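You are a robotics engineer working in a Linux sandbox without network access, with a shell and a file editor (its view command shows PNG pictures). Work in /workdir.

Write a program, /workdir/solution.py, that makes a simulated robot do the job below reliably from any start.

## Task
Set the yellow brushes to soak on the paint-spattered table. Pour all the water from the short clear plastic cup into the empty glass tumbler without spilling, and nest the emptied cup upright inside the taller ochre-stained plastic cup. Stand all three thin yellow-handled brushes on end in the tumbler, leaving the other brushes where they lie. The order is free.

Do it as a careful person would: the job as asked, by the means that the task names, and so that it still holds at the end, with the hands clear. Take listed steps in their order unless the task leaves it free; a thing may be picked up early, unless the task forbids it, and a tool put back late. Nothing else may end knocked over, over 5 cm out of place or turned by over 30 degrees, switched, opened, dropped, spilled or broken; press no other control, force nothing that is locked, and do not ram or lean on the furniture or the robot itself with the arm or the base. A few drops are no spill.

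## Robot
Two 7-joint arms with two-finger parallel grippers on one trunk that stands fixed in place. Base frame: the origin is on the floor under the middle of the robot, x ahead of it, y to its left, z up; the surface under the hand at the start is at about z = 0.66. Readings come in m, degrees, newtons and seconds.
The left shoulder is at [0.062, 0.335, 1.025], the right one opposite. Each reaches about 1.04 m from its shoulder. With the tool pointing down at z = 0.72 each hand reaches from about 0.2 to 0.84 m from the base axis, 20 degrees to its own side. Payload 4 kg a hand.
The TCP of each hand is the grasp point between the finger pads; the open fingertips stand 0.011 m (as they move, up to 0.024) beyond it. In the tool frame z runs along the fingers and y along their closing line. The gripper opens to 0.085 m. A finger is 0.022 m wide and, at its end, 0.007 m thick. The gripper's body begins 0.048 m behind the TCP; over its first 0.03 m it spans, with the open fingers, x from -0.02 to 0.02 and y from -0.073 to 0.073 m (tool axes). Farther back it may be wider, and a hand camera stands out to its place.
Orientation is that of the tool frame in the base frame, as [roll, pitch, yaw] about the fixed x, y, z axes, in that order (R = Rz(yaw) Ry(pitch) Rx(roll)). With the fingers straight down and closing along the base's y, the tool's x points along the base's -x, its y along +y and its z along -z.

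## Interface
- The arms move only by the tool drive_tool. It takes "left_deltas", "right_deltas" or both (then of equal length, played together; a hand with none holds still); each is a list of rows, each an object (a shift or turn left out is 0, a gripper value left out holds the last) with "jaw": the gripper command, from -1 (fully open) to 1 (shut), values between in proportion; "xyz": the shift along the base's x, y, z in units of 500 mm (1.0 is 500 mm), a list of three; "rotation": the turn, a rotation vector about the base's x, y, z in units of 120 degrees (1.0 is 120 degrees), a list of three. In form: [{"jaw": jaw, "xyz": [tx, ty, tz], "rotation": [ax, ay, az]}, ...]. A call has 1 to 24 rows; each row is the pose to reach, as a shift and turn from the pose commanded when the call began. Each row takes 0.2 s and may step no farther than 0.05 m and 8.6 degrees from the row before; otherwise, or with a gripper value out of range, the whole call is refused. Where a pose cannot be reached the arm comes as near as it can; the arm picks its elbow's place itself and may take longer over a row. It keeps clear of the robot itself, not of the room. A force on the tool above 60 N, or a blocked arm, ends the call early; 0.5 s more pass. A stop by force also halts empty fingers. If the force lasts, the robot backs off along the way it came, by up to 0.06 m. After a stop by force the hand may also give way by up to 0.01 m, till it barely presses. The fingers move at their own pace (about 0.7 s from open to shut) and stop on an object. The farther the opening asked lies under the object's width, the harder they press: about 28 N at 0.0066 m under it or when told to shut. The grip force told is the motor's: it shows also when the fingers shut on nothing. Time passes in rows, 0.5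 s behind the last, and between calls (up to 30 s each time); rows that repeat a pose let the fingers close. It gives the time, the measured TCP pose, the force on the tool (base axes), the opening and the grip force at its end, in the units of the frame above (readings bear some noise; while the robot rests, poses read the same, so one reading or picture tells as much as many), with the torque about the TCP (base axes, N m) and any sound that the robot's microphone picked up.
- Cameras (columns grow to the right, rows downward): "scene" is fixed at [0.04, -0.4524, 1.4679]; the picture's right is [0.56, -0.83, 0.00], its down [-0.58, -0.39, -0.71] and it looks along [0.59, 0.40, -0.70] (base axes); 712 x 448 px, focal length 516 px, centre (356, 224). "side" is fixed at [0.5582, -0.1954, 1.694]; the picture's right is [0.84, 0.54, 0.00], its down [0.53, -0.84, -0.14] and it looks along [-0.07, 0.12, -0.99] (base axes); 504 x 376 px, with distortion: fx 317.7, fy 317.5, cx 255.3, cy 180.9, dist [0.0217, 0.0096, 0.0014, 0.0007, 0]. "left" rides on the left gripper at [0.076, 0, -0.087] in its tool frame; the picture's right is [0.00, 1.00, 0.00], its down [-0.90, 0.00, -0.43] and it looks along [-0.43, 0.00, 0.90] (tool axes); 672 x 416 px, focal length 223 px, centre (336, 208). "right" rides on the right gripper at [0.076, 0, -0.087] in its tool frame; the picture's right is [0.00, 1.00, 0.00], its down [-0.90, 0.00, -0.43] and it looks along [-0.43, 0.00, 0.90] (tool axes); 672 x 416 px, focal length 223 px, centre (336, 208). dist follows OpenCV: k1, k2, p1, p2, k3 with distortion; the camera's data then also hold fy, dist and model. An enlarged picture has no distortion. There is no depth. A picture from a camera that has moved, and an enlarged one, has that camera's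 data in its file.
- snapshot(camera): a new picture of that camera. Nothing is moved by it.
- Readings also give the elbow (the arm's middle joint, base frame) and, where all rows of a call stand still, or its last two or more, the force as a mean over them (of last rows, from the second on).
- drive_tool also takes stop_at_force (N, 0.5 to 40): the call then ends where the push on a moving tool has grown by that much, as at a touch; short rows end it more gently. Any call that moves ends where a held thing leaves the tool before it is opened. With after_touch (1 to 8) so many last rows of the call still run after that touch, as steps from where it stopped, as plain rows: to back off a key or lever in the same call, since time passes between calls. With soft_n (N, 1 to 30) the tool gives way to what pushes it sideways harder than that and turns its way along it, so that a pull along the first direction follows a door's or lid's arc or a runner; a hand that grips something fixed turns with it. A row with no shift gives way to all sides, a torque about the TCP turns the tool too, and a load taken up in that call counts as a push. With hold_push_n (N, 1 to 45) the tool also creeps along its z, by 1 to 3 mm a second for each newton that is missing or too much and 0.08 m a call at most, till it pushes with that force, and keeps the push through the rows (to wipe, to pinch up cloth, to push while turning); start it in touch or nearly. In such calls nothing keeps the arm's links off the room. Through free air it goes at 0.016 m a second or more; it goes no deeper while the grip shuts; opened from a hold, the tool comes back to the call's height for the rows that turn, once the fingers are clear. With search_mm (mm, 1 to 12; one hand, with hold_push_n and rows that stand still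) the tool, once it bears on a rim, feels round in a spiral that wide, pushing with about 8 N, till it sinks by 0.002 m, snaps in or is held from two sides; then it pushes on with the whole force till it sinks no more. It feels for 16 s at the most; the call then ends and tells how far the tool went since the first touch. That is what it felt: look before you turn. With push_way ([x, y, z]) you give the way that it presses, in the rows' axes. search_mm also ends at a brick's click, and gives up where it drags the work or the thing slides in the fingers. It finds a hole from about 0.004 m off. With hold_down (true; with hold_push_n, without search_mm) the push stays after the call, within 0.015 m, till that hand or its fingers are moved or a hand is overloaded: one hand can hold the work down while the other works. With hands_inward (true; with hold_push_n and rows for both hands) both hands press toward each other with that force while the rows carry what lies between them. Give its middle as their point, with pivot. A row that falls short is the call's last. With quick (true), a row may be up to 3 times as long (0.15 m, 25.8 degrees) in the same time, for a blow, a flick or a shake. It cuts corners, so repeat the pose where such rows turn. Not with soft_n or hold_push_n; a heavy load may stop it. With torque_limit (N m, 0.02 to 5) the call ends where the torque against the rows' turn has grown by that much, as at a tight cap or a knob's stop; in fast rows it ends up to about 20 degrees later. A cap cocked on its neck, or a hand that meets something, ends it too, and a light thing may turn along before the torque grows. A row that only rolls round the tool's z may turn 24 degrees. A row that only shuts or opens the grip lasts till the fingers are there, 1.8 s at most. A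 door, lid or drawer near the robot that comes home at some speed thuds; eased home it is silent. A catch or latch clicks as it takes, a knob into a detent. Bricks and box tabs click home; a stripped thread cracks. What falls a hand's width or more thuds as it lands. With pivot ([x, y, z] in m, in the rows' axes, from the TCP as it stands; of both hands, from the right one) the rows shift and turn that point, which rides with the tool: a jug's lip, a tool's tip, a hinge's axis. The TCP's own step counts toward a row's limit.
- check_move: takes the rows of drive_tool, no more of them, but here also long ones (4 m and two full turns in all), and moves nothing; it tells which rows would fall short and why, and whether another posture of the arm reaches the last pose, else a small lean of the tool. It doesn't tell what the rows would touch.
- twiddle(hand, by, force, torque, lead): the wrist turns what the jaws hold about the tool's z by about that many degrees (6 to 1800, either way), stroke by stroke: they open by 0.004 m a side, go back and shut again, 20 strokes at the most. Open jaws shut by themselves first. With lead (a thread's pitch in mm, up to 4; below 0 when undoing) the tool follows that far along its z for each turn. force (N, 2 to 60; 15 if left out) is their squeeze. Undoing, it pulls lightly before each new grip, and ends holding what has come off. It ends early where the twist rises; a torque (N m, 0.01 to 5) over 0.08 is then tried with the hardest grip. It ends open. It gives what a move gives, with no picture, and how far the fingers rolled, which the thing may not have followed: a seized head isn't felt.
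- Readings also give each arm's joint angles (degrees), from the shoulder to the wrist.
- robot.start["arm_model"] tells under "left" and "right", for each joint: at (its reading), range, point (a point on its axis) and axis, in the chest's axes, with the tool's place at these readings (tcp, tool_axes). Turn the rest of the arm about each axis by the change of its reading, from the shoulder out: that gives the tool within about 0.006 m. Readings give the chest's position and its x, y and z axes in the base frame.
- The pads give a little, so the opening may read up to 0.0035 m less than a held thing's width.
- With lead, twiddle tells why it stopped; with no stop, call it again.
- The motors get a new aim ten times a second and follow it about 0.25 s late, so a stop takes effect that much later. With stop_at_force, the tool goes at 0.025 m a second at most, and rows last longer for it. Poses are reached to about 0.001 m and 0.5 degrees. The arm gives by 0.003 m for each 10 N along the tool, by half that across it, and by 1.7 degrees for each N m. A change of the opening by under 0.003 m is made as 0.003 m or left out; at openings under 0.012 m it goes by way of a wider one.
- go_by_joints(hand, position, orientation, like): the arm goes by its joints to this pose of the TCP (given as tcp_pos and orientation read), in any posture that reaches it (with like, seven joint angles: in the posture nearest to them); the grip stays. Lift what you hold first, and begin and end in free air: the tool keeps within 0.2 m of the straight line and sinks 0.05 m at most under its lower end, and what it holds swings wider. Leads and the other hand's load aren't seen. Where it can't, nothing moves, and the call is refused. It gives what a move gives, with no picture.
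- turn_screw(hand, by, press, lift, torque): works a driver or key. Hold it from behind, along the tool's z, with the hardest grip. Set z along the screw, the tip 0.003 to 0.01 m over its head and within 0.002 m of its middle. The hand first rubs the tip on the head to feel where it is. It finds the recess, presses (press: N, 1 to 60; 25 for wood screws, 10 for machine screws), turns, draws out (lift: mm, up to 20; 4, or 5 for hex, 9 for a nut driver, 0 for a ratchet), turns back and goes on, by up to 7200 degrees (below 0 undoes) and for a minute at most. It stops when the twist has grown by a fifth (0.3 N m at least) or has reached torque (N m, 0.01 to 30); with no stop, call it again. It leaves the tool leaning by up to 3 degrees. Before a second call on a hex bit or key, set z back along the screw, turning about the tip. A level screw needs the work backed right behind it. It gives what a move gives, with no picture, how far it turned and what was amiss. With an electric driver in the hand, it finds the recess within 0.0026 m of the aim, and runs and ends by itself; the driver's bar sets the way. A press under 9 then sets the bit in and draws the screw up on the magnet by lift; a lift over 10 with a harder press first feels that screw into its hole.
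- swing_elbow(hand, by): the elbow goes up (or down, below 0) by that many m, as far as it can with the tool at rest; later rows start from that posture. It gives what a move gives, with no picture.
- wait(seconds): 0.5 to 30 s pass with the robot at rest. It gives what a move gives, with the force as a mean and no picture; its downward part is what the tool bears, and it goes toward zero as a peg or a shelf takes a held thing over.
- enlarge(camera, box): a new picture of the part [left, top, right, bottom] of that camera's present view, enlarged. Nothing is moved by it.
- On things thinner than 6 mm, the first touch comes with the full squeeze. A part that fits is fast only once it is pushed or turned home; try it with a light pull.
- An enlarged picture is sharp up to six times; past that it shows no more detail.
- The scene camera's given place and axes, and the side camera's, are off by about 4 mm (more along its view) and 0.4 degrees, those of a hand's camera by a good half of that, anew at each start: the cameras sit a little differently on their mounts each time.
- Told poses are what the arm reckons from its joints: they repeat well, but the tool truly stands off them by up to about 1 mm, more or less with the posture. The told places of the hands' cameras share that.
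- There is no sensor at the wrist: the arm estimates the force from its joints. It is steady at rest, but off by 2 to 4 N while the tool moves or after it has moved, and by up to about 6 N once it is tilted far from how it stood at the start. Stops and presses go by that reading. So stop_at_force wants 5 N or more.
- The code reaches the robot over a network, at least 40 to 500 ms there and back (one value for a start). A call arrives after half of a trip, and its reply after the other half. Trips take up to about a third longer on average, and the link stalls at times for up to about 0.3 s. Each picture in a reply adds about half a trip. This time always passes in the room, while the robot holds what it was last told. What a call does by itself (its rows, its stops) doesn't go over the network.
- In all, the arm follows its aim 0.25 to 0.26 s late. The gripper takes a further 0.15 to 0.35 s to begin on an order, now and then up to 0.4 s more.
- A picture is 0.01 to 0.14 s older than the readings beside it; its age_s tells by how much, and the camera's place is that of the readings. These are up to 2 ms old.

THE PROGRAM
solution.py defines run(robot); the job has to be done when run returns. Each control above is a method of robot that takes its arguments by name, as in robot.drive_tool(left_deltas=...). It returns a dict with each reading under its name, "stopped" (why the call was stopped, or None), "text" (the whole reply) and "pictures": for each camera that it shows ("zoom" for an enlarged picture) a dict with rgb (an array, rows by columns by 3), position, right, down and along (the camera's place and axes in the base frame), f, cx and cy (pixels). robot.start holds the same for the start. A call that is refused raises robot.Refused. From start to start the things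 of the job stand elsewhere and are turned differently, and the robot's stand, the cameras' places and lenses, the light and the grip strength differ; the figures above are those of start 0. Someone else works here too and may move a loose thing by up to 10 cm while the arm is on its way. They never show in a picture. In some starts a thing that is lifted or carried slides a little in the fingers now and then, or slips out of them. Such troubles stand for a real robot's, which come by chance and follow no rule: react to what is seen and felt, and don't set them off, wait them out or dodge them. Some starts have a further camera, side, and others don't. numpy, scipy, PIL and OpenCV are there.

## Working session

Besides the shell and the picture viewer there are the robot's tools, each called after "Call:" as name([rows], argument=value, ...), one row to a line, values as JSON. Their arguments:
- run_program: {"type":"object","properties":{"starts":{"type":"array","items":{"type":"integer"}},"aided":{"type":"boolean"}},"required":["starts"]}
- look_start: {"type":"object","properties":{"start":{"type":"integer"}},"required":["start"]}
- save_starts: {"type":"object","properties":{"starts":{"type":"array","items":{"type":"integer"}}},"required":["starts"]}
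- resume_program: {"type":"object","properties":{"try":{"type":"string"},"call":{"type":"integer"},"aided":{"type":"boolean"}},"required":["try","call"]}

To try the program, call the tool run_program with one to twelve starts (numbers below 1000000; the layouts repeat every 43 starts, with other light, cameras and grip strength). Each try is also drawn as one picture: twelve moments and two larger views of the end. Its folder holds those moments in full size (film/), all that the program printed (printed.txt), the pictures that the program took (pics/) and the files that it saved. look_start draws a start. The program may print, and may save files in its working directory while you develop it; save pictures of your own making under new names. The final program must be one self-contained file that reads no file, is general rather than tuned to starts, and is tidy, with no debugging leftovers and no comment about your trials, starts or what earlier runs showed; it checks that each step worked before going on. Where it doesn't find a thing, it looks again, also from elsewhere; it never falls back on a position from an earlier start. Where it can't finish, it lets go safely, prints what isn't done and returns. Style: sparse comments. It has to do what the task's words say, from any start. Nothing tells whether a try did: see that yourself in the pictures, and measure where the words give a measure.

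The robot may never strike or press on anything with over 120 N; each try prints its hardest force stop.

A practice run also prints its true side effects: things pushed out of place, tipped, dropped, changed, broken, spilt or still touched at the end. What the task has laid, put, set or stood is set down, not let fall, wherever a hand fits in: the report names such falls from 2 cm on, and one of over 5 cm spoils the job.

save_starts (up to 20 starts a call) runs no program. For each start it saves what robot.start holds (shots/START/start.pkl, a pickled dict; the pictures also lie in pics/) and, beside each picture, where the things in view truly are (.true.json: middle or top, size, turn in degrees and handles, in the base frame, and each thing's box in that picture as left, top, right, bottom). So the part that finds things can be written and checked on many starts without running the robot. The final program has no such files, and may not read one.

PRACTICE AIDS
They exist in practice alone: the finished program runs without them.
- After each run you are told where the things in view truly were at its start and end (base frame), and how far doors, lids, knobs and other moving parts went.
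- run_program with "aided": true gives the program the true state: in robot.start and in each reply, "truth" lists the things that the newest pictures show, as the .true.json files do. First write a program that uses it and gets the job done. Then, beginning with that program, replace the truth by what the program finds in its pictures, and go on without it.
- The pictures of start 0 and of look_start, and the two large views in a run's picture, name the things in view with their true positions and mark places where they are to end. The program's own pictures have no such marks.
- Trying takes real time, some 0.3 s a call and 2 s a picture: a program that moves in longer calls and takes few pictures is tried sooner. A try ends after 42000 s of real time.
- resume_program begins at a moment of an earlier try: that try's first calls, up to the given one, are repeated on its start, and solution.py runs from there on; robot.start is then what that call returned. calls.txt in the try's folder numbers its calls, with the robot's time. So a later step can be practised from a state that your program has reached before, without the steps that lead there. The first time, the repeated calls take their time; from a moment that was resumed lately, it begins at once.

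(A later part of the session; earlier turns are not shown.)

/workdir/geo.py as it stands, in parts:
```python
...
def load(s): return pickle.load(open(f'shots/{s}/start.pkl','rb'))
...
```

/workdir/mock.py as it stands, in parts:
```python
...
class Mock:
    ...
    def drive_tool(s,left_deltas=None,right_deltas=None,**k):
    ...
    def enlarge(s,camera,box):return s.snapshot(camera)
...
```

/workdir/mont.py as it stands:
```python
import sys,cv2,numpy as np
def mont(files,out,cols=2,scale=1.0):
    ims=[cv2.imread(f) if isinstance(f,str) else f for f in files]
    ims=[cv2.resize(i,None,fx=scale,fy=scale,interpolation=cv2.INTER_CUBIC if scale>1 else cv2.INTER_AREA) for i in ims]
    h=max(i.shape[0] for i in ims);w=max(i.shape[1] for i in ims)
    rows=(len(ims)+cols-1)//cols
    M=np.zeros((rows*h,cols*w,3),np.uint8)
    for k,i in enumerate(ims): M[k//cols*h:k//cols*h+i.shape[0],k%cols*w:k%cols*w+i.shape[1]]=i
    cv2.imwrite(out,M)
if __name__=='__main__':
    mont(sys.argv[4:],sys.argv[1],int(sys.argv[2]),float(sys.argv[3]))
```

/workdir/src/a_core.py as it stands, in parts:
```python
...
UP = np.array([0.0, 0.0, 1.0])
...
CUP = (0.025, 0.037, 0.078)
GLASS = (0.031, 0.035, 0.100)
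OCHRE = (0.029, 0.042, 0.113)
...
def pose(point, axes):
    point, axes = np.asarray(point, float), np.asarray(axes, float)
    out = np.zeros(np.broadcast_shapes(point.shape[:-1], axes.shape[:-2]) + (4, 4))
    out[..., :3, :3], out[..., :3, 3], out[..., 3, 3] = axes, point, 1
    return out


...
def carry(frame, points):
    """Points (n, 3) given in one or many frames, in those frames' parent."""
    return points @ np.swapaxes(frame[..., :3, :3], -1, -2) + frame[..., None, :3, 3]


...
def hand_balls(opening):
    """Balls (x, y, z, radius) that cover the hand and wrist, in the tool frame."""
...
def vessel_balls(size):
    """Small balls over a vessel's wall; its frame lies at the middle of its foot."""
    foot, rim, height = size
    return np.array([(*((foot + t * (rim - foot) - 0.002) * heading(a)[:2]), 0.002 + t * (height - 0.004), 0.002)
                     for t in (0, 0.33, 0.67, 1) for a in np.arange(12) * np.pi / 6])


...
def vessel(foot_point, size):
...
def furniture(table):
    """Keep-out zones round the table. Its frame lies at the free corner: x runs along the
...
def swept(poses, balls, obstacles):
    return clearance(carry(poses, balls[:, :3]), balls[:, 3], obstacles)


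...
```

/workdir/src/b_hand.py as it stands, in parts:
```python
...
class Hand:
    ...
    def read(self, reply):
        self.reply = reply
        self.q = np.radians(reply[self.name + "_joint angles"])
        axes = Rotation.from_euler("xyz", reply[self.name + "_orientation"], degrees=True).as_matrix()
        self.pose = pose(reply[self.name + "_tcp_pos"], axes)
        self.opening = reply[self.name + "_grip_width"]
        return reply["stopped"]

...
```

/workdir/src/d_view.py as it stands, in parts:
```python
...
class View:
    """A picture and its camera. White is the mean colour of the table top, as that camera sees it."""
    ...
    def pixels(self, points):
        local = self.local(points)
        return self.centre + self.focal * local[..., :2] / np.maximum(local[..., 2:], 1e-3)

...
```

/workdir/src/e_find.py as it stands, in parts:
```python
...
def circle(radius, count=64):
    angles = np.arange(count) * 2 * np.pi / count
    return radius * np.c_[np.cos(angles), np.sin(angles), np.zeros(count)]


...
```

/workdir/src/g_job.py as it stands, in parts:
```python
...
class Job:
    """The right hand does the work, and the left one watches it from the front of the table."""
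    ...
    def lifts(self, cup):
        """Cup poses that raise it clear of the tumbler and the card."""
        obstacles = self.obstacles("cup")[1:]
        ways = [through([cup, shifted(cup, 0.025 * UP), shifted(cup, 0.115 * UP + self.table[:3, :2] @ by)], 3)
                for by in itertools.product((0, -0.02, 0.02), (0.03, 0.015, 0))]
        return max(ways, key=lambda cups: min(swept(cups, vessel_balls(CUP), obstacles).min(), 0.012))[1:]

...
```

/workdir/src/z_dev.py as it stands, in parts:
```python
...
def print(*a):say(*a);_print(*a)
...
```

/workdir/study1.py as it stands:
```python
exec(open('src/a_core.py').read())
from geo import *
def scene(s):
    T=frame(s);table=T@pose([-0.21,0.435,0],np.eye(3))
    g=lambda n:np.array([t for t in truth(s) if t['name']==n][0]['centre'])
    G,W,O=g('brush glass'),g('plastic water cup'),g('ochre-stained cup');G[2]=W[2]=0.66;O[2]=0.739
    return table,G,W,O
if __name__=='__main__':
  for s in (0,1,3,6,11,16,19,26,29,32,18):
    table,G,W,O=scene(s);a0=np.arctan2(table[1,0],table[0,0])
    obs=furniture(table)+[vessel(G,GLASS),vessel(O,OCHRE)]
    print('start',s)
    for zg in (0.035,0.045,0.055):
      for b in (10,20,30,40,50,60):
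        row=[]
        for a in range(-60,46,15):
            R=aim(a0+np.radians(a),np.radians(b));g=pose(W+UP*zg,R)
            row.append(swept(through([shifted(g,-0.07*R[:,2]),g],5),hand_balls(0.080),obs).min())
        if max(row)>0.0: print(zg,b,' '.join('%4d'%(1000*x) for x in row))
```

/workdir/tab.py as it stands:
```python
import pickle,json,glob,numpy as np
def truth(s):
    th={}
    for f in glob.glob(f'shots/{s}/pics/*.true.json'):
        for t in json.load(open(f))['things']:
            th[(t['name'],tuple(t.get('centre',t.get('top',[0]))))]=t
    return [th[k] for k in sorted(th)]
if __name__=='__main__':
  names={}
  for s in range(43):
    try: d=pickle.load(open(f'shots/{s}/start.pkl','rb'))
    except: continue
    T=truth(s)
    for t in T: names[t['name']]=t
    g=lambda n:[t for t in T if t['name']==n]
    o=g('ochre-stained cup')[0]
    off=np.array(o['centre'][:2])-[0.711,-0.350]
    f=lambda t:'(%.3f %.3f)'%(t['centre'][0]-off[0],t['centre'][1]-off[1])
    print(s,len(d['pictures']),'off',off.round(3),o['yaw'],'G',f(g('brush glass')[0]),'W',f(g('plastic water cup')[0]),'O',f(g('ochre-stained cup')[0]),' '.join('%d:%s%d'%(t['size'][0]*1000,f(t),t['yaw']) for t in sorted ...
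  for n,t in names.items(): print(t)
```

```bash
cd /workdir && cut -c1-170 runs/012_start3/say.txt
```

```text
17 begin left ['post_watcher'] 172 cost 4.00 (min 3.60) [-40, 1, -36, 82, -32, 84, -111] 0.2s
35 begin right ['viewpoints'] 10 cost 0.00 (min 0.00) [37, 12, 32, 130, -75, 26, -114] 0.0s
42 begin right ['viewpoints'] 12 cost 0.00 (min 0.00) [48, 9, 15, 103, 1, 64, -49] 0.0s
67 begin right ['viewpoints'] 10 cost 0.00 (min 0.00) [6, 10, -15, 129, -42, 10, -124] 0.0s
67 best_place locate<prepare n22801 q0.58 err 2.6
70 begin right ['viewpoints'] 10 cost 0.00 (min 0.00) [6, 10, -15, 129, -42, 10, -124] 0.0s
70 best_place locate<prepare n19973 q1.01 err 1.7
78 begin right ['viewpoints'] 12 cost 0.00 (min 0.00) [14, 15, -15, 113, 44, 43, -60] 0.0s
78 best_place locate<do_cup n22801 q0.66 err 1.5
85 begin right ['viewpoints'] 10 cost 0.00 (min 0.00) [4, 10, -17, 128, -42, 10, -124] 0.0s
85 best_place locate<pick_cup n19981 q0.57 err 2.4
95 begin right ['pick_cup'] 44 cost -0.85 (min -0.95) [42, 42, 10, 110, -112, -21, -130] 0.2s
95 best_place pick_cup<empty_and_nest n25 q0.61 err 1.5
95 best_place has_moved<pick_cup n25 q1.22 err 2.2
95 best_place has_moved<pick_cup n10104 q1.22 err 2.2
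98 best_place pick_cup<empty_and_nest n25 q0.57 err 1.5
98 best_place has_moved<pick_cup n25 q1.25 err 2.4
98 best_place has_moved<pick_cup n10104 q1.25 err 2.4
102 fit_held_cup check_cup<pick_cup q0.52 w0.0071 sunk -0.7 err 2.6
105 fit_held_cup check_cup<pick_cup q0.56 w0.0071 sunk -1.3 err 1.6
105 STOP drive_tool stopped in row 10 (right hand): the held thing left the tool; the commanded pose is now the measured one
112 Trying again: stopped in row 10 (right hand): the held thing left the tool; the commanded pose is now the measured one
118 begin right ['viewpoints'] 10 cost 0.00 (min 0.00) [-44, 28, -71, 127, -119, -14, -66] 0.0s
118 best_place locate<pick_cup n19981 q0.42 err 1.7
131 begin right ['pick_cup'] 89 cost -1.15 (min -1.26) [-1, 40, 3, 116, -74, 33, -33] 0.7s
131 best_place pick_cup<empty_and_nest n25 q0.55 err 1.1
131 best_place has_moved<pick_cup n25 q0.78 err 2.4
131 best_place has_moved<pick_cup n10774 q0.78 err 2.4
134 best_place pick_cup<empty_and_nest n25 q0.44 err 1.1
134 best_place has_moved<pick_cup n25 q0.79 err 2.4
134 best_place has_moved<pick_cup n10774 q0.79 err 2.4
139 fit_held_cup check_cup<pick_cup q0.48 w0.0064 sunk -0.8 err 0.7
141 fit_held_cup check_cup<pick_cup q0.47 w0.0064 sunk -0.6 err 0.8
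144 fit_held_cup check_cup<pick_cup q0.53 w0.0064 sunk 3.4 err 21.6
153 Trying again: no way to pour from here
160 begin right ['viewpoints'] 10 cost 0.00 (min 0.00) [13, 11, 4, 129, -70, 20, -120] 0.0s
160 best_place locate<pick_cup n19981 q0.52 err 2.4
172 begin right ['pick_cup'] 85 cost -1.15 (min -1.26) [-1, 40, 2, 116, -74, 32, -34] 0.3s
172 best_place pick_cup<empty_and_nest n25 q0.57 err 1.0
172 best_place has_moved<pick_cup n25 q0.83 err 2.4
172 best_place has_moved<pick_cup n10623 q0.83 err 2.4
175 best_place pick_cup<empty_and_nest n25 q0.46 err 1.3
175 best_place has_moved<pick_cup n25 q0.81 err 2.4
175 best_place has_moved<pick_cup n10623 q0.81 err 2.4
179 fit_held_cup check_cup<pick_cup q0.50 w0.0069 sunk -0.7 err 2.0
181 fit_held_cup check_cup<pick_cup q0.48 w0.0069 sunk -0.6 err 2.0
185 fit_held_cup check_cup<pick_cup q0.52 w0.0069 sunk -0.6 err 2.3
188 fit_held_cup check_cup<bring_cup_over q0.56 w0.0069 sunk 0.1 err 1.7
188 best_place has_moved<bring_cup_over n25 q0.75 err 2.8
188 best_place has_moved<bring_cup_over n12321 q0.75 err 2.8
193 fit_held_cup check_cup<pour q0.53 w0.0069 sunk -0.1 err 1.0
197 fit_held_cup check_cup<pour q0.56 w0.0069 sunk -0.2 err 0.6
200 fit_held_cup check_cup<pour q0.54 w0.0064 sunk 0.8 err 1.6
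205 fit_held_cup check_cup<pour q0.53 w0.0064 sunk 0.0 err 2.3
213 fit_held_cup check_cup<nest q0.54 w0.0064 sunk -0.1 err 2.8
224 begin right ['nest'] 11 cost -2.01 (min -2.01) [30, 34, -21, 122, -82, -64, -114] 1.1s
224 fit_held_cup check_cup<nest q0.45 w0.0064 sunk 1.8 err 1.9
224 best_place has_moved<nest n25 q0.56 err 2.4
224 best_place has_moved<nest n12321 q0.56 err 2.4
228 fit_held_cup check_cup<nest q0.45 w0.0064 sunk 0.7 err 3.3
231 fit_held_cup check_cup<nest q0.50 w0.0060 sunk 6.8 err 0.8
243 begin right ['viewpoints'] 12 cost 0.00 (min 0.00) [-13, 25, -34, 88, -147, -58, -93] 0.1s
243 best_place sees_nested<do_cup n1859 q0.65 err 1.7
252 begin right ['viewpoints'] 12 cost 0.00 (min 0.00) [2, 33, -60, 84, -148, -82, 42] 0.1s
252 find_brushes survey<next_brush [((0.191), 0.5), ((0.167), 2.3), ((0.258), 0.8), ((0.139), 109.6)]
252 best_place has_moved<survey n25 q0.71 err 2.4
252 best_place has_moved<survey n12321 q0.71 err 2.4
262 begin right ['pick_brush'] 30 cost -38.27 (min -38.27) [24, 43, -30, 110, -145, -36, -41] 0.1s
262 confirm 0.258 0.163 -1.5
265 confirm 0.258 0.163 -0.0
279 begin right ['stand_brush'] 61 cost -0.80 (min -1.50) [44, 44, -18, 122, -65, -81, 25] 0.8s
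279 best_place has_moved<stand_brush n25 q0.78 err 2.4
279 best_place has_moved<stand_brush n12321 q0.78 err 2.4
293 begin right ['viewpoints'] 12 cost 0.00 (min 0.00) [4, 36, -55, 76, -149, -86, 17] 0.0s
293 find_brushes survey<next_brush [((0.382), 112.6), ((0.191), 0.7), ((0.167), 2.7), ((0.139), 109.1)]
293 best_place has_moved<survey n25 q0.70 err 5.3
293 best_place has_moved<survey n12321 q0.70 err 5.3
306 begin right ['pick_brush'] 12 cost -28.60 (min -28.60) [1, 48, -45, 110, -130, -44, 151] 0.1s
306 confirm 0.191 0.125 -1.8
308 confirm 0.191 0.125 -0.6
324 begin right ['stand_brush'] 57 cost -0.80 (min -1.50) [44, 52, -21, 122, -64, -90, 24] 0.8s
324 best_place has_moved<stand_brush n25 q0.77 err 4.5
324 best_place has_moved<stand_brush n12321 q0.77 err 4.5
338 begin right ['viewpoints'] 12 cost 0.00 (min 0.00) [4, 37, -56, 76, -148, -86, 17] 0.1s
338 find_brushes survey<next_brush [((0.371), 109.1), ((0.226), 42.5), ((0.166), 2.7), ((0.137), 109.7)]
338 best_place has_moved<survey n25 q0.70 err 5.3
338 best_place has_moved<survey n12321 q0.70 err 5.3
351 begin right ['pick_brush'] 4 cost -23.81 (min -23.81) [-11, 58, -58, 103, -121, -56, 152] 0.1s
351 confirm 0.166 0.125 -2.5
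353 confirm 0.166 0.125 0.0
370 begin right ['stand_brush'] 57 cost -0.80 (min -1.50) [54, 50, -8, 122, -66, -81, 19] 0.8s
370 best_place has_moved<stand_brush n25 q0.80 err 4.5
370 best_place has_moved<stand_brush n12321 q0.80 err 4.5
383 begin right ['viewpoints'] 12 cost 0.00 (min 0.00) [-1, 36, -67, 84, -143, -84, 38] 0.1s
383 find_brushes survey<next_brush [((0.292), 64.9), ((0.23), 97.2), ((0.186), 30.8), ((0.138), 264.0)]
383 best_place has_moved<survey n25 q0.68 err 2.8
383 best_place has_moved<survey n12321 q0.68 err 2.8
383 Trying again: no way for the arm
389 begin right ['viewpoints'] 12 cost 0.00 (min 0.00) [-1, 36, -67, 84, -143, -84, 38] 0.0s
389 find_brushes survey<next_brush [((0.288), 67.9), ((0.23), 99.3), ((0.185), 32.5), ((0.137), 263.5)]
389 best_place has_moved<survey n25 q0.70 err 4.3
389 best_place has_moved<survey n12321 q0.70 err 4.3
389 Trying again: no way for the arm
396 begin right ['viewpoints'] 12 cost 0.00 (min 0.00) [-1, 36, -67, 84, -143, -84, 38] 0.0s
396 find_brushes survey<next_brush [((0.289), 67.4), ((0.229), 54.0), ((0.185), 32.4), ((0.137), 263.7)]
396 best_place has_moved<survey n25 q0.69 err 4.3
396 best_place has_moved<survey n12321 q0.69 err 4.3
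396 Trying again: no way for the arm
402 begin right ['viewpoints'] 12 cost 0.00 (min 0.00) [-1, 36, -67, 84, -143, -84, 38] 0.0s
402 find_brushes survey<next_brush [((0.29), 68.0), ((0.23), 99.3), ((0.185), 32.9)]
402 best_place has_moved<survey n25 q0.70 err 4.3
402 best_place has_moved<survey n12321 q0.70 err 4.3
402 Trying again: no way for the arm
409 begin right ['viewpoints'] 12 cost 0.00 (min 0.00) [-1, 36, -67, 84, -143, -84, 38] 0.1s
409 find_brushes survey<next_brush [((0.291), 67.5), ((0.229), 98.9), ((0.185), 32.4), ((0.137), 263.7)]
409 best_place has_moved<survey n25 q0.69 err 4.3
409 best_place has_moved<survey n12321 q0.69 err 4.3
409 Stopped: no way for the arm
409 Done: pouring the water
409 Done: nesting the cup
409 Not done: standing the brushes
```

View /workdir/runs/012_start3/film.png

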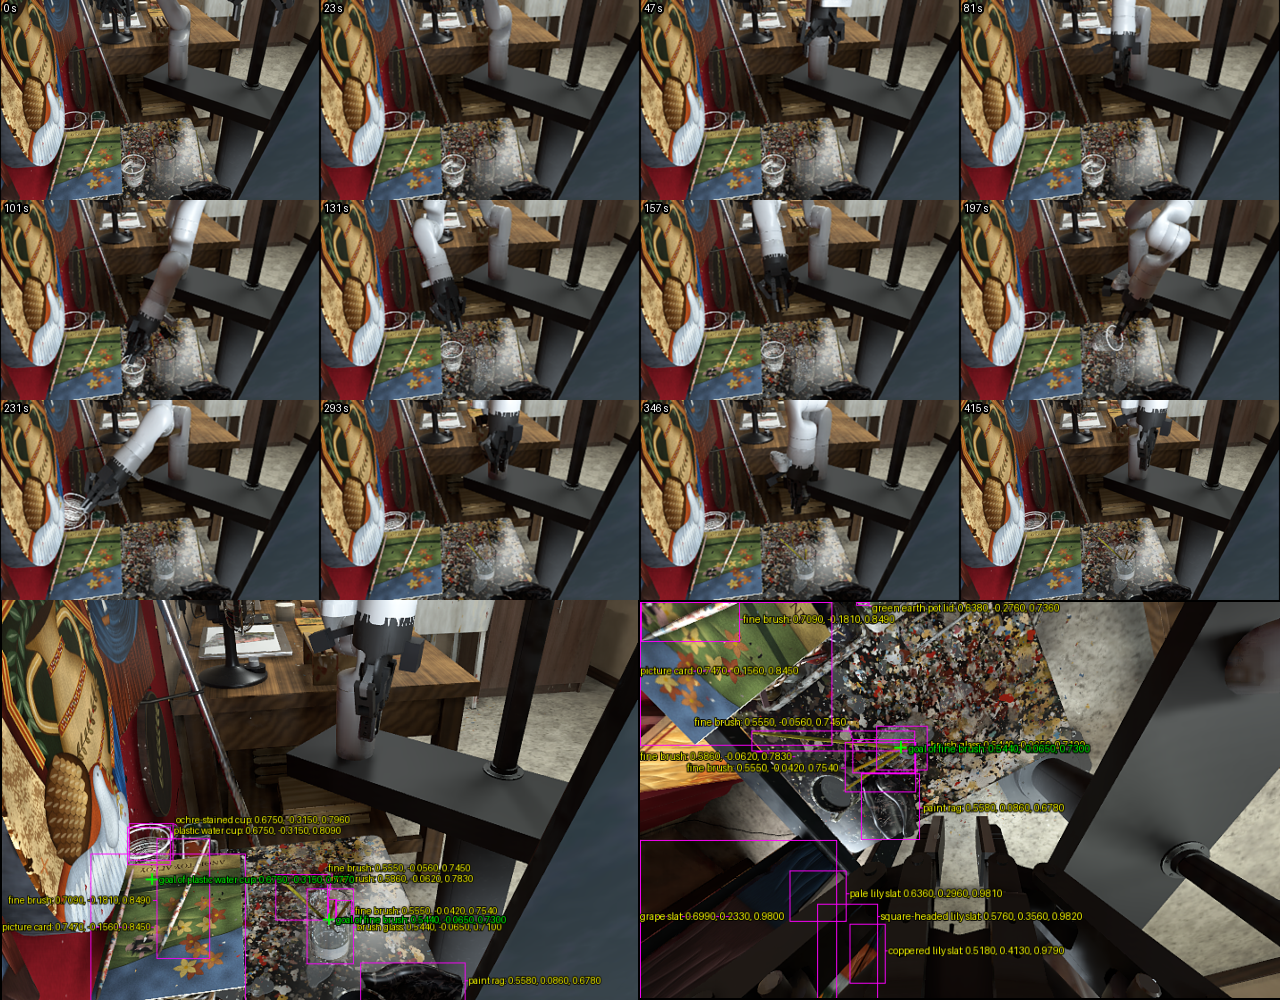

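```bash
cd /workdir && cat > lg2.py <<'E'
import pickle,cv2,numpy as np,os,glob,sys,time
for f in 'a_core d_view e_find f_brush b_hand c_plan g_job'.split():exec(open(f'/workdir/src/{f}.py').read())
from study1 import scene
from mont import mont
np.set_printoptions(precision=3,suppress=True,linewidth=200)
def log(run): return pickle.load(open(f'/workdir/runs/{run}/log.pkl','rb'))
def view(e):
    F=e['frame'];return View(dict(rgb=cv2.imdecode(e['png'],1),position=F[:3,3],right=F[:3,0],down=F[:3,1],along=F[:3,2],f=e['focal'],cx=e['centre'][0],cy=e['centre'][1]),white=e['white'])
def bgr(e,w=None):
    im=cv2.imdecode(e['png'],1)[...,::-1].copy()
    if w:k=min(w/im.shape[1],w*0.75/im.shape[0]);im=cv2.resize(im,None,fx=k,fy=k,interpolation=cv2.INTER_AREA)
    return im
def truth(e,name): return [t for t in e['truth'] if t['name']==name]
if __name__=='__main__':
    L=log(sys.argv[1])
    if len(sys.argv)==2:print(' '.join('%d:%s%s@%.0f'%(i,e['tag'][0],'L'*(e['hand']=='left'),e['t']) for i,e in enumerate(L)))
    else:mont([bgr(L[int(i)],int(sys.argv[3])) for i in sys.argv[4:]],'v/m.png',int(sys.argv[2]),1)
E
python3 lg2.py 012_start3; cat > t13.py <<'E'
from lg2 import *
L=log(sys.argv[1]);s=int(sys.argv[1].split('start')[1]);table,G,W,O=scene(s)
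for e in(L[0],L[-1]):
    D=np.linalg.inv(table)@e['table'];print('table err',D[:2,3]*1000,np.degrees(D[1,0]))
I=np.linalg.inv(table);print('G',(I@np.r_[G,1])[:3])
for i,e in enumerate(L):
    if e['tag'][0]=='check_cup' or e['tag'][:2]==['locate','pick_cup']:
        for t in truth(e,'plastic water cup')[:1]:print(i,e['t'],e['tag'][1],'tcp',(I@e['pose'])[:3,3],'cup',(I@np.r_[t['centre'],1])[:3],t['tilt'],[(I@np.r_[t['centre'],1])[:3] for t in truth(e,'picture card')[:1]])
E
python3 t13.py 012_start3 | head -16; grep -n -i "left the tool" -B3 -A3 runs/012_start3/calls.txt | cut -c1-250
```

```text
0:settle_camerasL@0 1:settle_cameras@35 2:settle_cameras@42 3:settle_cameras@52 4:locate@67 5:locateL@67 6:locate@70 7:locateL@70 8:locate@78 9:locate@85 10:locateL@85 11:pick_cup@95 12:has_movedL@95 13:pick_cup@98 14:has_movedL@98 15:check_cup@102 16:check_cup@105 17:locate@118 18:locateL@118 19:pick_cup@131 20:has_movedL@131 21:pick_cup@134 22:has_movedL@134 23:check_cup@139 24:check_cup@141 25:check_cup@144 26:locate@160 27:locateL@160 28:pick_cup@172 29:has_movedL@172 30:pick_cup@175 31:has_movedL@175 32:check_cup@179 33:check_cup@181 34:check_cup@185 35:check_cup@188 36:has_movedL@188 37:check_cup@193 38:check_cup@197 39:check_cup@200 40:check_cup@205 41:check_cup@213 42:check_cup@224 43:has_moved@224 44:has_movedL@224 45:check_cup@228 46:check_cup@231 47:sees_nested@243 48:survey@252 49:has_movedL@252 50:confirm_brush@262 51:confirm_brush@265 52:has_movedL@279 53:survey@293 54:has_movedL@293 55:confirm_brush@306 56:confirm_brush@308 57:has_movedL@324 58:survey@338 59:has_movedL@338 60:confirm_brush@351 61:confirm_brush@353 62:has_movedL@370 63:survey@383 64:has_movedL@383 65:survey@389 66:has_movedL@389 67:survey@396 68:has_movedL@396 69:survey@402 70:has_movedL@402 71:survey@409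 72:has_movedL@409
table err [-0.446 -1.351] 1.0277739219357201e-14
table err [ 1.561 -3.344] 0.19999959384370425
G [ 0.294 -0.166  0.66 ]
9 84.6 pick_cup tcp [ 0.193 -0.161  0.955] cup [ 0.305 -0.265  0.699] 0 [array([ 0.373, -0.373,  0.845])]
10 84.6 pick_cup tcp [ 0.193 -0.161  0.955] cup [ 0.305 -0.265  0.699] 0 [array([ 0.373, -0.373,  0.845])]
15 102.5 pick_cup tcp [ 0.274 -0.27   0.745] cup [ 0.307 -0.266  0.7  ] 2 []
16 104.9 pick_cup tcp [ 0.274 -0.27   0.769] cup [ 0.308 -0.265  0.724] 2 [array([ 0.373, -0.373,  0.845])]
17 118.5 pick_cup tcp [ 0.181 -0.194  0.948] cup [ 0.243 -0.265  0.699] 0 [array([ 0.373, -0.373,  0.845])]
18 118.5 pick_cup tcp [ 0.181 -0.194  0.948] cup [ 0.243 -0.265  0.699] 0 [array([ 0.373, -0.373,  0.845])]
23 138.6 pick_cup tcp [ 0.224 -0.238  0.744] cup [ 0.245 -0.264  0.7  ] 1 []
24 141.1 pick_cup tcp [ 0.224 -0.238  0.769] cup [ 0.245 -0.263  0.724] 2 []
25 144.5 pick_cup tcp [ 0.224 -0.208  0.86 ] cup [ 0.245 -0.233  0.815] 1 [array([ 0.373, -0.373,  0.845])]
26 159.7 pick_cup tcp [ 0.18  -0.193  0.948] cup [ 0.245 -0.26   0.699] 0 [array([ 0.373, -0.373,  0.845])]
27 159.7 pick_cup tcp [ 0.18  -0.193  0.948] cup [ 0.245 -0.26   0.699] 0 [array([ 0.373, -0.373,  0.845])]
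32 179.2 pick_cup tcp [ 0.227 -0.234  0.746] cup [ 0.249 -0.259  0.7  ] 2 []
33 181.4 pick_cup tcp [ 0.227 -0.234  0.769] cup [ 0.248 -0.26   0.723] 3 []
```

```bash
cd /workdir && python3 lg2.py 012_start3 4 360 13 15 16 18 23 24 25 34 48 63 1 4; sed -n 60,100p runs/012_start3/calls.txt | cut -c1-160 | grep -v enlarge
```

```text
60 118.5 s go_by_joints
64 123.7 s drive_tool
65 126.6 s go_by_joints
66 128.8 s go_by_joints
67 130.9 s go_by_joints
71 134.0 s drive_tool
75 137.1 s drive_tool
76 138.6 s drive_tool
78 141.1 s drive_tool
80 144.5 s drive_tool
82 148.2 s drive_tool
83 149.6 s drive_tool
84 151.3 s drive_tool
85 153.4 s drive_tool
86 156.6 s go_by_joints
87 159.7 s go_by_joints
91 165.1 s drive_tool
92 168.5 s go_by_joints
93 171.6 s go_by_joints
97 174.6 s drive_tool
```

View /workdir/v/m.png

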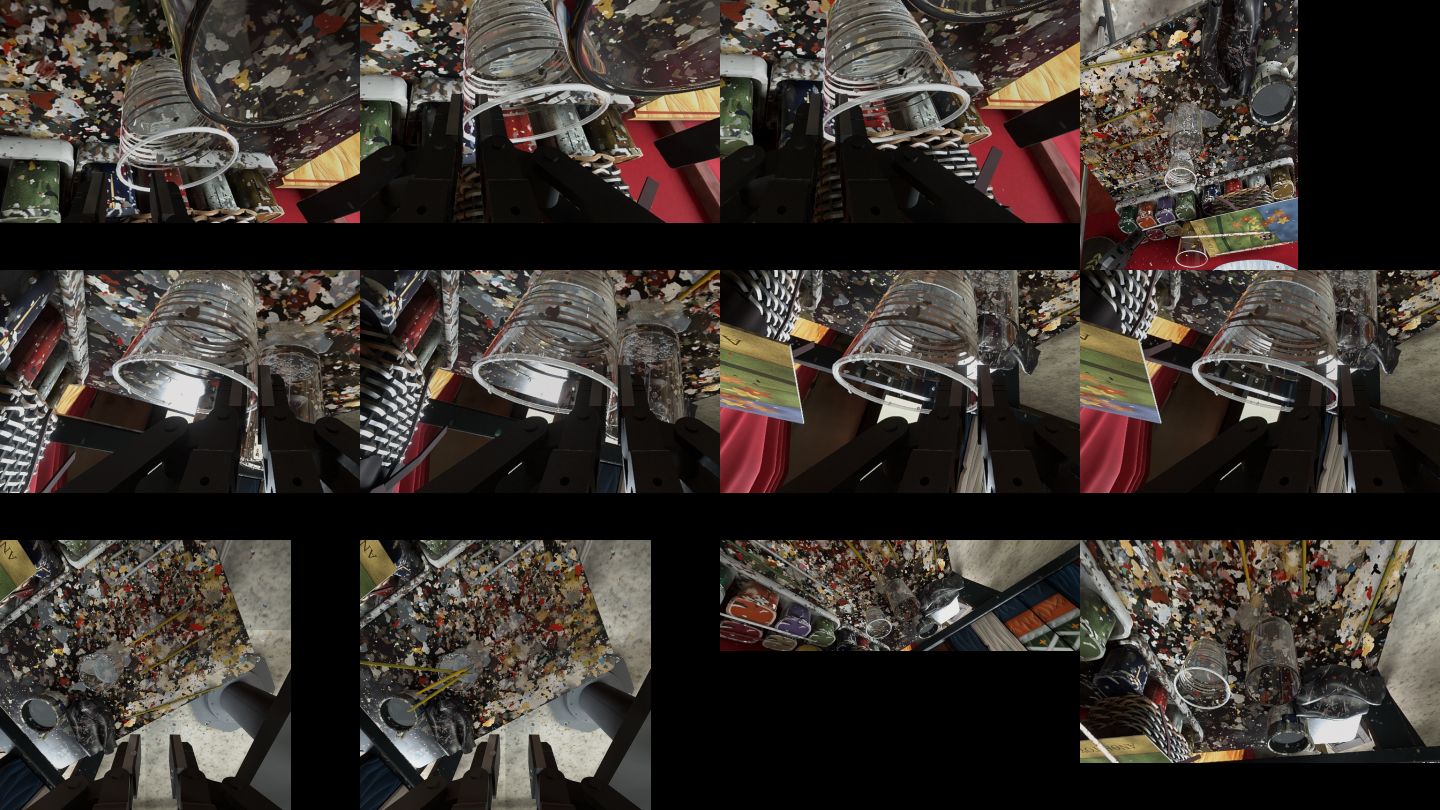

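```bash
cd /workdir && sed -n 40,58p runs/012_start3/calls.txt | cut -c1-160; cat > t14.py <<'E'
from lg2 import *
import geo
L=log('012_start3');e=L[14];table,G,W,O=scene(3)
class R: start=geo.load(3)
j=Job(R);j.table=e['table'];j.places=e['places']
cups=j.lifts(pose(j.places['cup'],np.eye(3)));I=np.linalg.inv(table)
print((I@cups)[:,:3,3])
held=L[15]['held']
ob=furniture(table)+[vessel(G,GLASS),vessel(O,OCHRE)]
for k,o in enumerate(ob):
    a,b=swept(cups,vessel_balls(CUP),[o]),swept(cups@held,hand_balls(0.007),[o])
    if min(a.min(),b.min())<0.03:print(k,a,b)
for t in L[16]['truth']:
    if t['centre'][2]>0.78:print(t['name'],(I@np.r_[t['centre'],1])[:3],t['size'],t['yaw'])
E
python3 t14.py; ls runs/012_start3/film
```

```text
40 89.2 s drive_tool
41 92.1 s go_by_joints
42 94.8 s go_by_joints
43 95.0 s enlarge
44 95.4 s enlarge
45 95.7 s enlarge
46 97.8 s drive_tool
47 98.1 s enlarge
48 98.5 s enlarge
49 98.8 s enlarge
50 100.9 s drive_tool
51 102.5 s drive_tool
52 102.7 s enlarge
53 104.9 s drive_tool
54 105.2 s enlarge
55 108.2 s drive_tool
56 109.9 s drive_tool
57 112.1 s drive_tool
58 114.2 s go_by_joints
[[ 0.308 -0.265  0.668]
 [ 0.308 -0.265  0.677]
 [ 0.308 -0.265  0.685]
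 [ 0.308 -0.255  0.715]
 [ 0.308 -0.245  0.745]
 [ 0.308 -0.235  0.775]]
0 [0.016 0.025 0.033 0.063 0.093 0.123] [0.073 0.082 0.09  0.12  0.15  0.18 ]
3 [0.014 0.014 0.014 0.024 0.034 0.045] [0.025 0.025 0.025 0.034 0.043 0.053]
4 [0.096 0.087 0.079 0.049 0.023 0.021] [0.014 0.018 0.022 0.027 0.028 0.029]
18 [0.029 0.029 0.029 0.024 0.02  0.019] [0.018 0.026 0.033 0.057 0.066 0.084]
ochre-stained cup [ 0.21  -0.435  0.796] [0.084, 0.084, 0.113] -135.0
fine brush [ 0.329 -0.364  0.849] [0.224, 0.006, 0.006] 32.0
wicker basket [ 0.367 -0.377  0.792] [0.155, 0.124, 0.105] -133.0
picture card [ 0.373 -0.373  0.845] [0.232, 0.16, 0.001] -135.0
00_0s.png
01_23s.png
02_47s.png
03_81s.png
04_101s.png
05_131s.png
06_157s.png
07_197s.png
08_231s.png
09_293s.png
10_346s.png
11_415s.png
```

```bash
cd /workdir && cp solution.py /tmp/keep.py && cat > solution.py <<'E'
import numpy as np
def run(robot):
    a=np.radians(45.0);y=np.array([-np.sin(a),np.cos(a),0]);d=(0.03*y+[0,0,0.09])
    for k in range(9):
        r=robot.drive_tool(right_deltas=[{"xyz":(d/9/0.5*f).tolist()} for f in(0.5,1.0)])
        z=robot.enlarge(camera='right',box=[168,40,504,248]);T=z['truth'];T=T['things'] if isinstance(T,dict) else T
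        c=[t for t in T if t['name']=='plastic water cup']
        print(r['t'],r['right_tcp_pos'],r['right_grip_width'],r['right_grasp_force'],r['stopped'] and r['stopped'][:70],c and (np.round(np.array(c[0]['centre'])-r['right_tcp_pos'],3).tolist(),c[0]['tilt']),r['text'][-60:] if 'sound' in r['text'] else '')
E
```

```text
(no output)
```

Call:
resume_program(try="012_start3", call=53, aided=true)

```text
start 3: the program ran to its end; ended at 119 s after 18 calls; force stops 0; side effects: none; picture: runs/013_start3/film.png
truly, at the start (base frame, m): plastic water cup middle [0.622, -0.127, 0.699], turned -135.0 degrees; brush glass middle [0.544, -0.065, 0.71], turned -143.0 degrees; ochre-stained cup middle [0.675, -0.315, 0.796], turned -135.0 degrees; fine brush middle [0.392, -0.018, 0.663], turned 35.0 degrees; fine brush middle [0.407, -0.138, 0.663], turned -135.0 degrees; fine brush middle [0.453, -0.184, 0.663], turned -135.0 degrees; waterfall panel middle [0.536, -0.487, 1.274], turned -135.0 degrees; dark green pot lid middle [0.512, -0.402, 0.736], turned -137.0 degrees; round painted panel middle [0.434, -0.598, 0.82], turned -135.0 degrees; red ochre pot lid middle [0.554, -0.36, 0.736], turned -134.0 degrees; burnt umber pot lid middle [0.554, -0.444, 0.736], turned -134.0 degrees; fine brush middle [0.591, -0.347, 0.742], turned 50.0 degrees; pale lily slat middle [0.636, 0.296, 0.981], turned -45.0 degrees; square-headed lily slat middle [0.576, 0.356, 0.982], turned -45.0 degrees; fine brush middle [0.601, -0.399, 0.742], turned 51.0 degrees; violet pot lid middle [0.596, -0.318, 0.736], turned -136.0 degrees
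truly, at the end (base frame, m): plastic water cup middle [0.582, -0.172, 0.699], turned 143.0 degrees; brush glass middle [0.544, -0.065, 0.71], turned -143.0 degrees; ochre-stained cup middle [0.675, -0.315, 0.796], turned -135.0 degrees; fine brush middle [0.392, -0.018, 0.663], turned 35.0 degrees; fine brush middle [0.407, -0.138, 0.663], turned -135.0 degrees; fine brush middle [0.453, -0.184, 0.663], turned -135.0 degrees; fine brush middle [0.709, -0.181, 0.849], turned 32.0 degrees; picture card middle [0.747, -0.156, 0.845], turned -135.0 degrees; dark blue pot lid middle [0.692, -0.221, 0.736], turned -137.0 degrees; wicker basket middle [0.745, -0.163, 0.792], turned -133.0 degrees; green earth pot lid middle [0.638, -0.276, 0.736], turned -133.0 degrees; dark blue paint pot middle [0.692, -0.221, 0.706], turned -137.0 degrees; green earth paint pot middle [0.638, -0.276, 0.706], turned -133.0 degrees; violet pot lid middle [0.596, -0.318, 0.736], turned -136.0 degrees; red paint pot middle [0.734, -0.179, 0.706], turned -134.0 degrees; fine brush middle [0.801, -0.2, 0.849], turned 44.0 degrees
106.1 [0.6011, -0.1511, 0.7788] 0.0071 26.6 None ([0.021, 0.027, -0.045], 2) 
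107.6 [0.5989, -0.1485, 0.7887] 0.0071 26.8 None ([0.02, 0.026, -0.045], 2) 
109.1 [0.5968, -0.1455, 0.7988] 0.0069 27.6 None ([0.02, 0.026, -0.045], 2) 
110.6 [0.5942, -0.1439, 0.8092] 0.0069 27.1 None ([0.021, 0.027, -0.045], 2) 
112.1 [0.5922, -0.1412, 0.8193] 0.0069 27.1 None ([0.021, 0.027, -0.045], 2) 
113.6 [0.5896, -0.138, 0.8294] 0.0069 26.3 None ([0.02, 0.026, -0.045], 2) 
115.3 [0.5875, -0.1363, 0.8397] 0.0 21.8 stopped in row 2 (right hand): the held thing left the tool; the comma ([-0.006, -0.036, -0.141], 0) 
116.8 [0.5851, -0.1347, 0.8501] 0.0 22.0 None ([-0.003, -0.037, -0.151], 0) 
118.3 [0.5825, -0.1312, 0.8599] 0.0 21.9 None ([-0.001, -0.041, -0.161], 0)
```

```bash
cd /workdir && printf 'def run(robot):\n    pass\n' > solution.py; awk '$2>183 && $2<216' runs/012_start3/calls.txt | tr '\n' ';'; python3 lg2.py 012_start3 4 360 35 37 38 39 40 41 36 49; cat > t14.py <<'E'
from lg2 import *
L=log('012_start3');table,G,W,O=scene(3)
for i in(34,35,37,38,39,40,41):
    e=L[i];t=truth(e,'plastic water cup')[0];C=e['pose']@np.linalg.inv(e['held']);rim=carry(C,circle(0.037,72)+0.078*UP);lip=rim[np.argmin(rim[:,2])]
    print(i,t['tilt'],'lip-G',lip-G,'dir',np.degrees(np.arctan2(C[1,2],C[0,2])).round())
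E
python3 t14.py
```

```text
106 184.9 s drive_tool;107 185.1 s enlarge;108 188.1 s drive_tool;109 188.3 s enlarge;110 189.0 s enlarge;111 189.4 s enlarge;112 192.8 s drive_tool;113 193.1 s enlarge;114 196.7 s drive_tool;115 196.9 s enlarge;116 200.5 s drive_tool;117 200.8 s enlarge;118 204.6 s drive_tool;119 204.9 s enlarge;120 207.6 s wait;121 212.6 s drive_tool;122 212.8 s enlarge;34 3 lip-G [ 0.023 -0.042  0.192] dir 68.0
35 1 lip-G [ 0.03  -0.012  0.189] dir 66.0
37 28 lip-G [ 0.004 -0.008  0.145] dir 105.0
38 56 lip-G [ 0.004 -0.009  0.12 ] dir 105.0
39 81 lip-G [ 0.004 -0.009  0.12 ] dir 105.0
40 111 lip-G [ 0.004 -0.009  0.12 ] dir 105.0
41 0 lip-G [ 0.04  -0.071  0.189] dir -43.0
```

View /workdir/v/m.png

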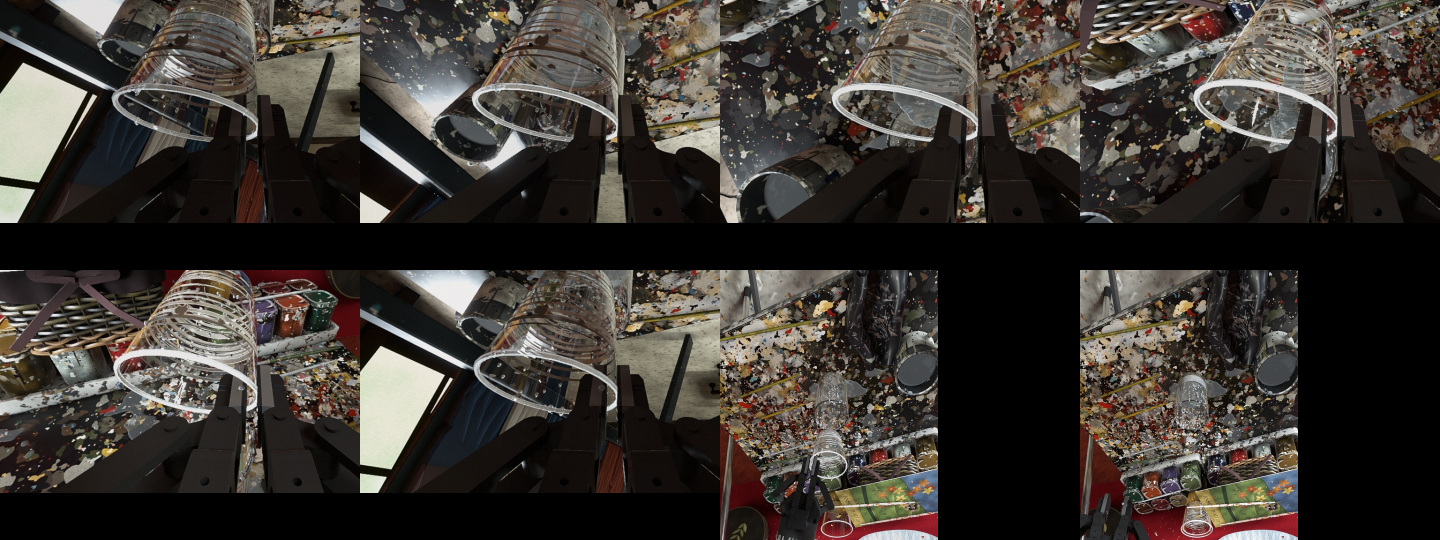

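```bash
cd /workdir && ls runs/013_start3/film; cat runs/013_start3/calls.txt | tail -8; cat > t14.py <<'E'
from lg2 import *
L=log('012_start3');table,G,W,O=scene(3);ims=[]
for i in(14,18,27,36):
    v=view(L[i]);p=v.pixels((G+[0.02,-0.04,0.04])[None])[0].astype(int);ims.append(np.clip(1.5*v.rgb[max(0,p[1]-190):p[1]+190,p[0]-170:p[0]+170,::-1],0,255).astype(np.uint8))
mont(ims,'v/m.png',4,1)
E
python3 t14.py
```

```text
00_0s.png
01_12s.png
02_17s.png
03_31s.png
04_47s.png
05_58s.png
06_74s.png
07_81s.png
08_95s.png
09_106s.png
10_112s.png
11_119s.png
64 113.6 s drive_tool
65 113.8 s enlarge
66 115.3 s drive_tool
67 115.5 s enlarge
68 116.8 s drive_tool
69 117.0 s enlarge
70 118.3 s drive_tool
71 118.6 s enlarge
```

View /workdir/v/m.png

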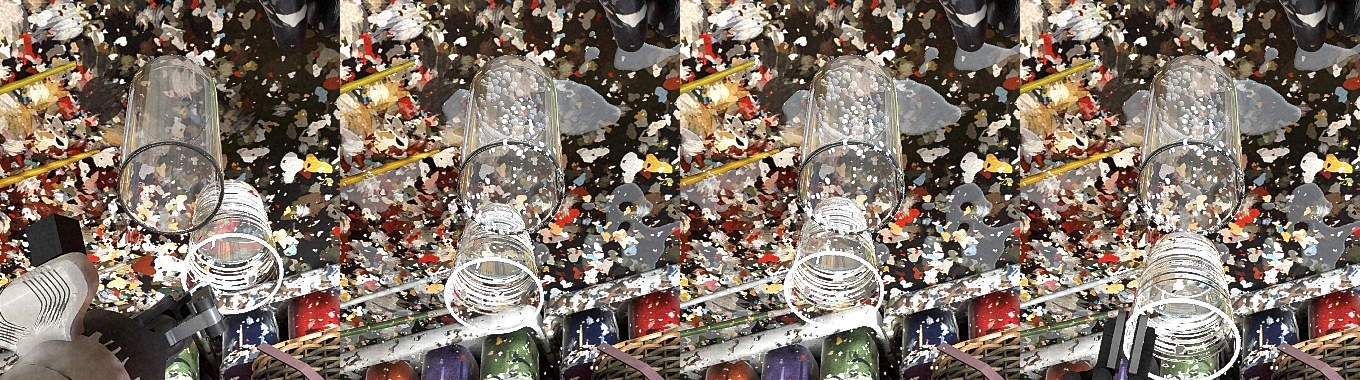

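```bash
cd /workdir && cat > solution.py <<'E'
import numpy as np
from scipy.spatial.transform import Rotation
def run(robot):
    a=np.radians(45.0);y=np.array([-np.sin(a),np.cos(a),0]);d=(0.03*y+[0,0,0.09])
    def go(d,n,**k):
        r=robot.drive_tool(right_deltas=[{"xyz":(np.array(d)/0.5*(i+1)/n).tolist(),**k} for i in range(n)])
        z=robot.enlarge(camera='right',box=[168,40,504,248]);T=z['truth'];T=T['things'] if isinstance(T,dict) else T
        c=[t for t in T if t['name']=='plastic water cup']
        print(r['t'],r['right_tcp_pos'],r['right_grip_width'],r['right_grasp_force'],r['stopped'] and r['stopped'][:70],c and (np.round(np.array(c[0]['centre'])-r['right_tcp_pos'],3).tolist(),c[0]['tilt']),r['text'][-100:] if r['stopped'] else '')
    go([0,0,-0.012],3);go([0,0,0],1,jaw=1.0);go([0,0,0.025],5);go(d,10);go([0,0,0.03],4)
E
```

```text
(no output)
```

Call:
resume_program(try="012_start3", call=50, aided=true)

```text
start 3: the program ran to its end; ended at 112 s after 10 calls; force stops 0; side effects: water cup is still touched; picture: runs/014_start3/film.png
truly, at the start (base frame, m): plastic water cup middle [0.622, -0.127, 0.699], turned -135.0 degrees; brush glass middle [0.544, -0.065, 0.71], turned -143.0 degrees; ochre-stained cup middle [0.675, -0.315, 0.796], turned -135.0 degrees; fine brush middle [0.392, -0.018, 0.663], turned 35.0 degrees; fine brush middle [0.407, -0.138, 0.663], turned -135.0 degrees; fine brush middle [0.453, -0.184, 0.663], turned -135.0 degrees; waterfall panel middle [0.536, -0.487, 1.274], turned -135.0 degrees; dark green pot lid middle [0.512, -0.402, 0.736], turned -137.0 degrees; round painted panel middle [0.434, -0.598, 0.82], turned -135.0 degrees; red ochre pot lid middle [0.554, -0.36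, 0.736], turned -134.0 degrees; burnt umber pot lid middle [0.554, -0.444, 0.736], turned -134.0 degrees; fine brush middle [0.591, -0.347, 0.742], turned 50.0 degrees; pale lily slat middle [0.636, 0.296, 0.981], turned -45.0 degrees; square-headed lily slat middle [0.576, 0.356, 0.982], turned -45.0 degrees; fine brush middle [0.601, -0.399, 0.742], turned 51.0 degrees; violet pot lid middle [0.596, -0.318, 0.736], turned -136.0 degrees
truly, at the end (base frame, m): plastic water cup middle [0.606, -0.107, 0.834], turned -139.0 degrees; brush glass middle [0.544, -0.065, 0.71], turned -143.0 degrees; ochre-stained cup middle [0.675, -0.315, 0.796], turned -135.0 degrees; fine brush middle [0.392, -0.018, 0.663], turned 35.0 degrees; fine brush middle [0.407, -0.138, 0.663], turned -135.0 degrees; fine brush middle [0.453, -0.184, 0.663], turned -135.0 degrees; fine brush middle [0.709, -0.181, 0.849], turned 32.0 degrees; picture card middle [0.747, -0.156, 0.845], turned -135.0 degrees; wicker basket middle [0.745, -0.163, 0.792], turned -133.0 degrees; dark blue pot lid middle [0.692, -0.221, 0.736], turned -137.0 degrees; green earth pot lid middle [0.638, -0.276, 0.736], turned -133.0 degrees; dark blue paint pot middle [0.692, -0.221, 0.706], turned -137.0 degrees; fine brush middle [0.801, -0.2, 0.849], turned 44.0 degrees; violet pot lid middle [0.596, -0.318, 0.736], turned -136.0 degrees; green earth paint pot middle [0.638, -0.276, 0.706], turned -133.0 degrees; red paint pot middle [0.734, -0.179, 0.706], turned -134.0 degrees
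102.2 [0.6033, -0.153, 0.7324] 0.0244 0.1 None ([0.019, 0.026, -0.033], 0) 
104.3 [0.6039, -0.153, 0.7336] 0.008 26.8 None ([0.018, 0.025, -0.035], 1) 
106.4 [0.6033, -0.1538, 0.758] 0.008 26.8 None ([0.019, 0.025, -0.034], 1) 
109.5 [0.5828, -0.1324, 0.8476] 0.0069 26.9 None ([0.022, 0.025, -0.045], 3) 
111.4 [0.5825, -0.132, 0.8786] 0.0069 26.8 None ([0.023, 0.025, -0.045], 3)
```

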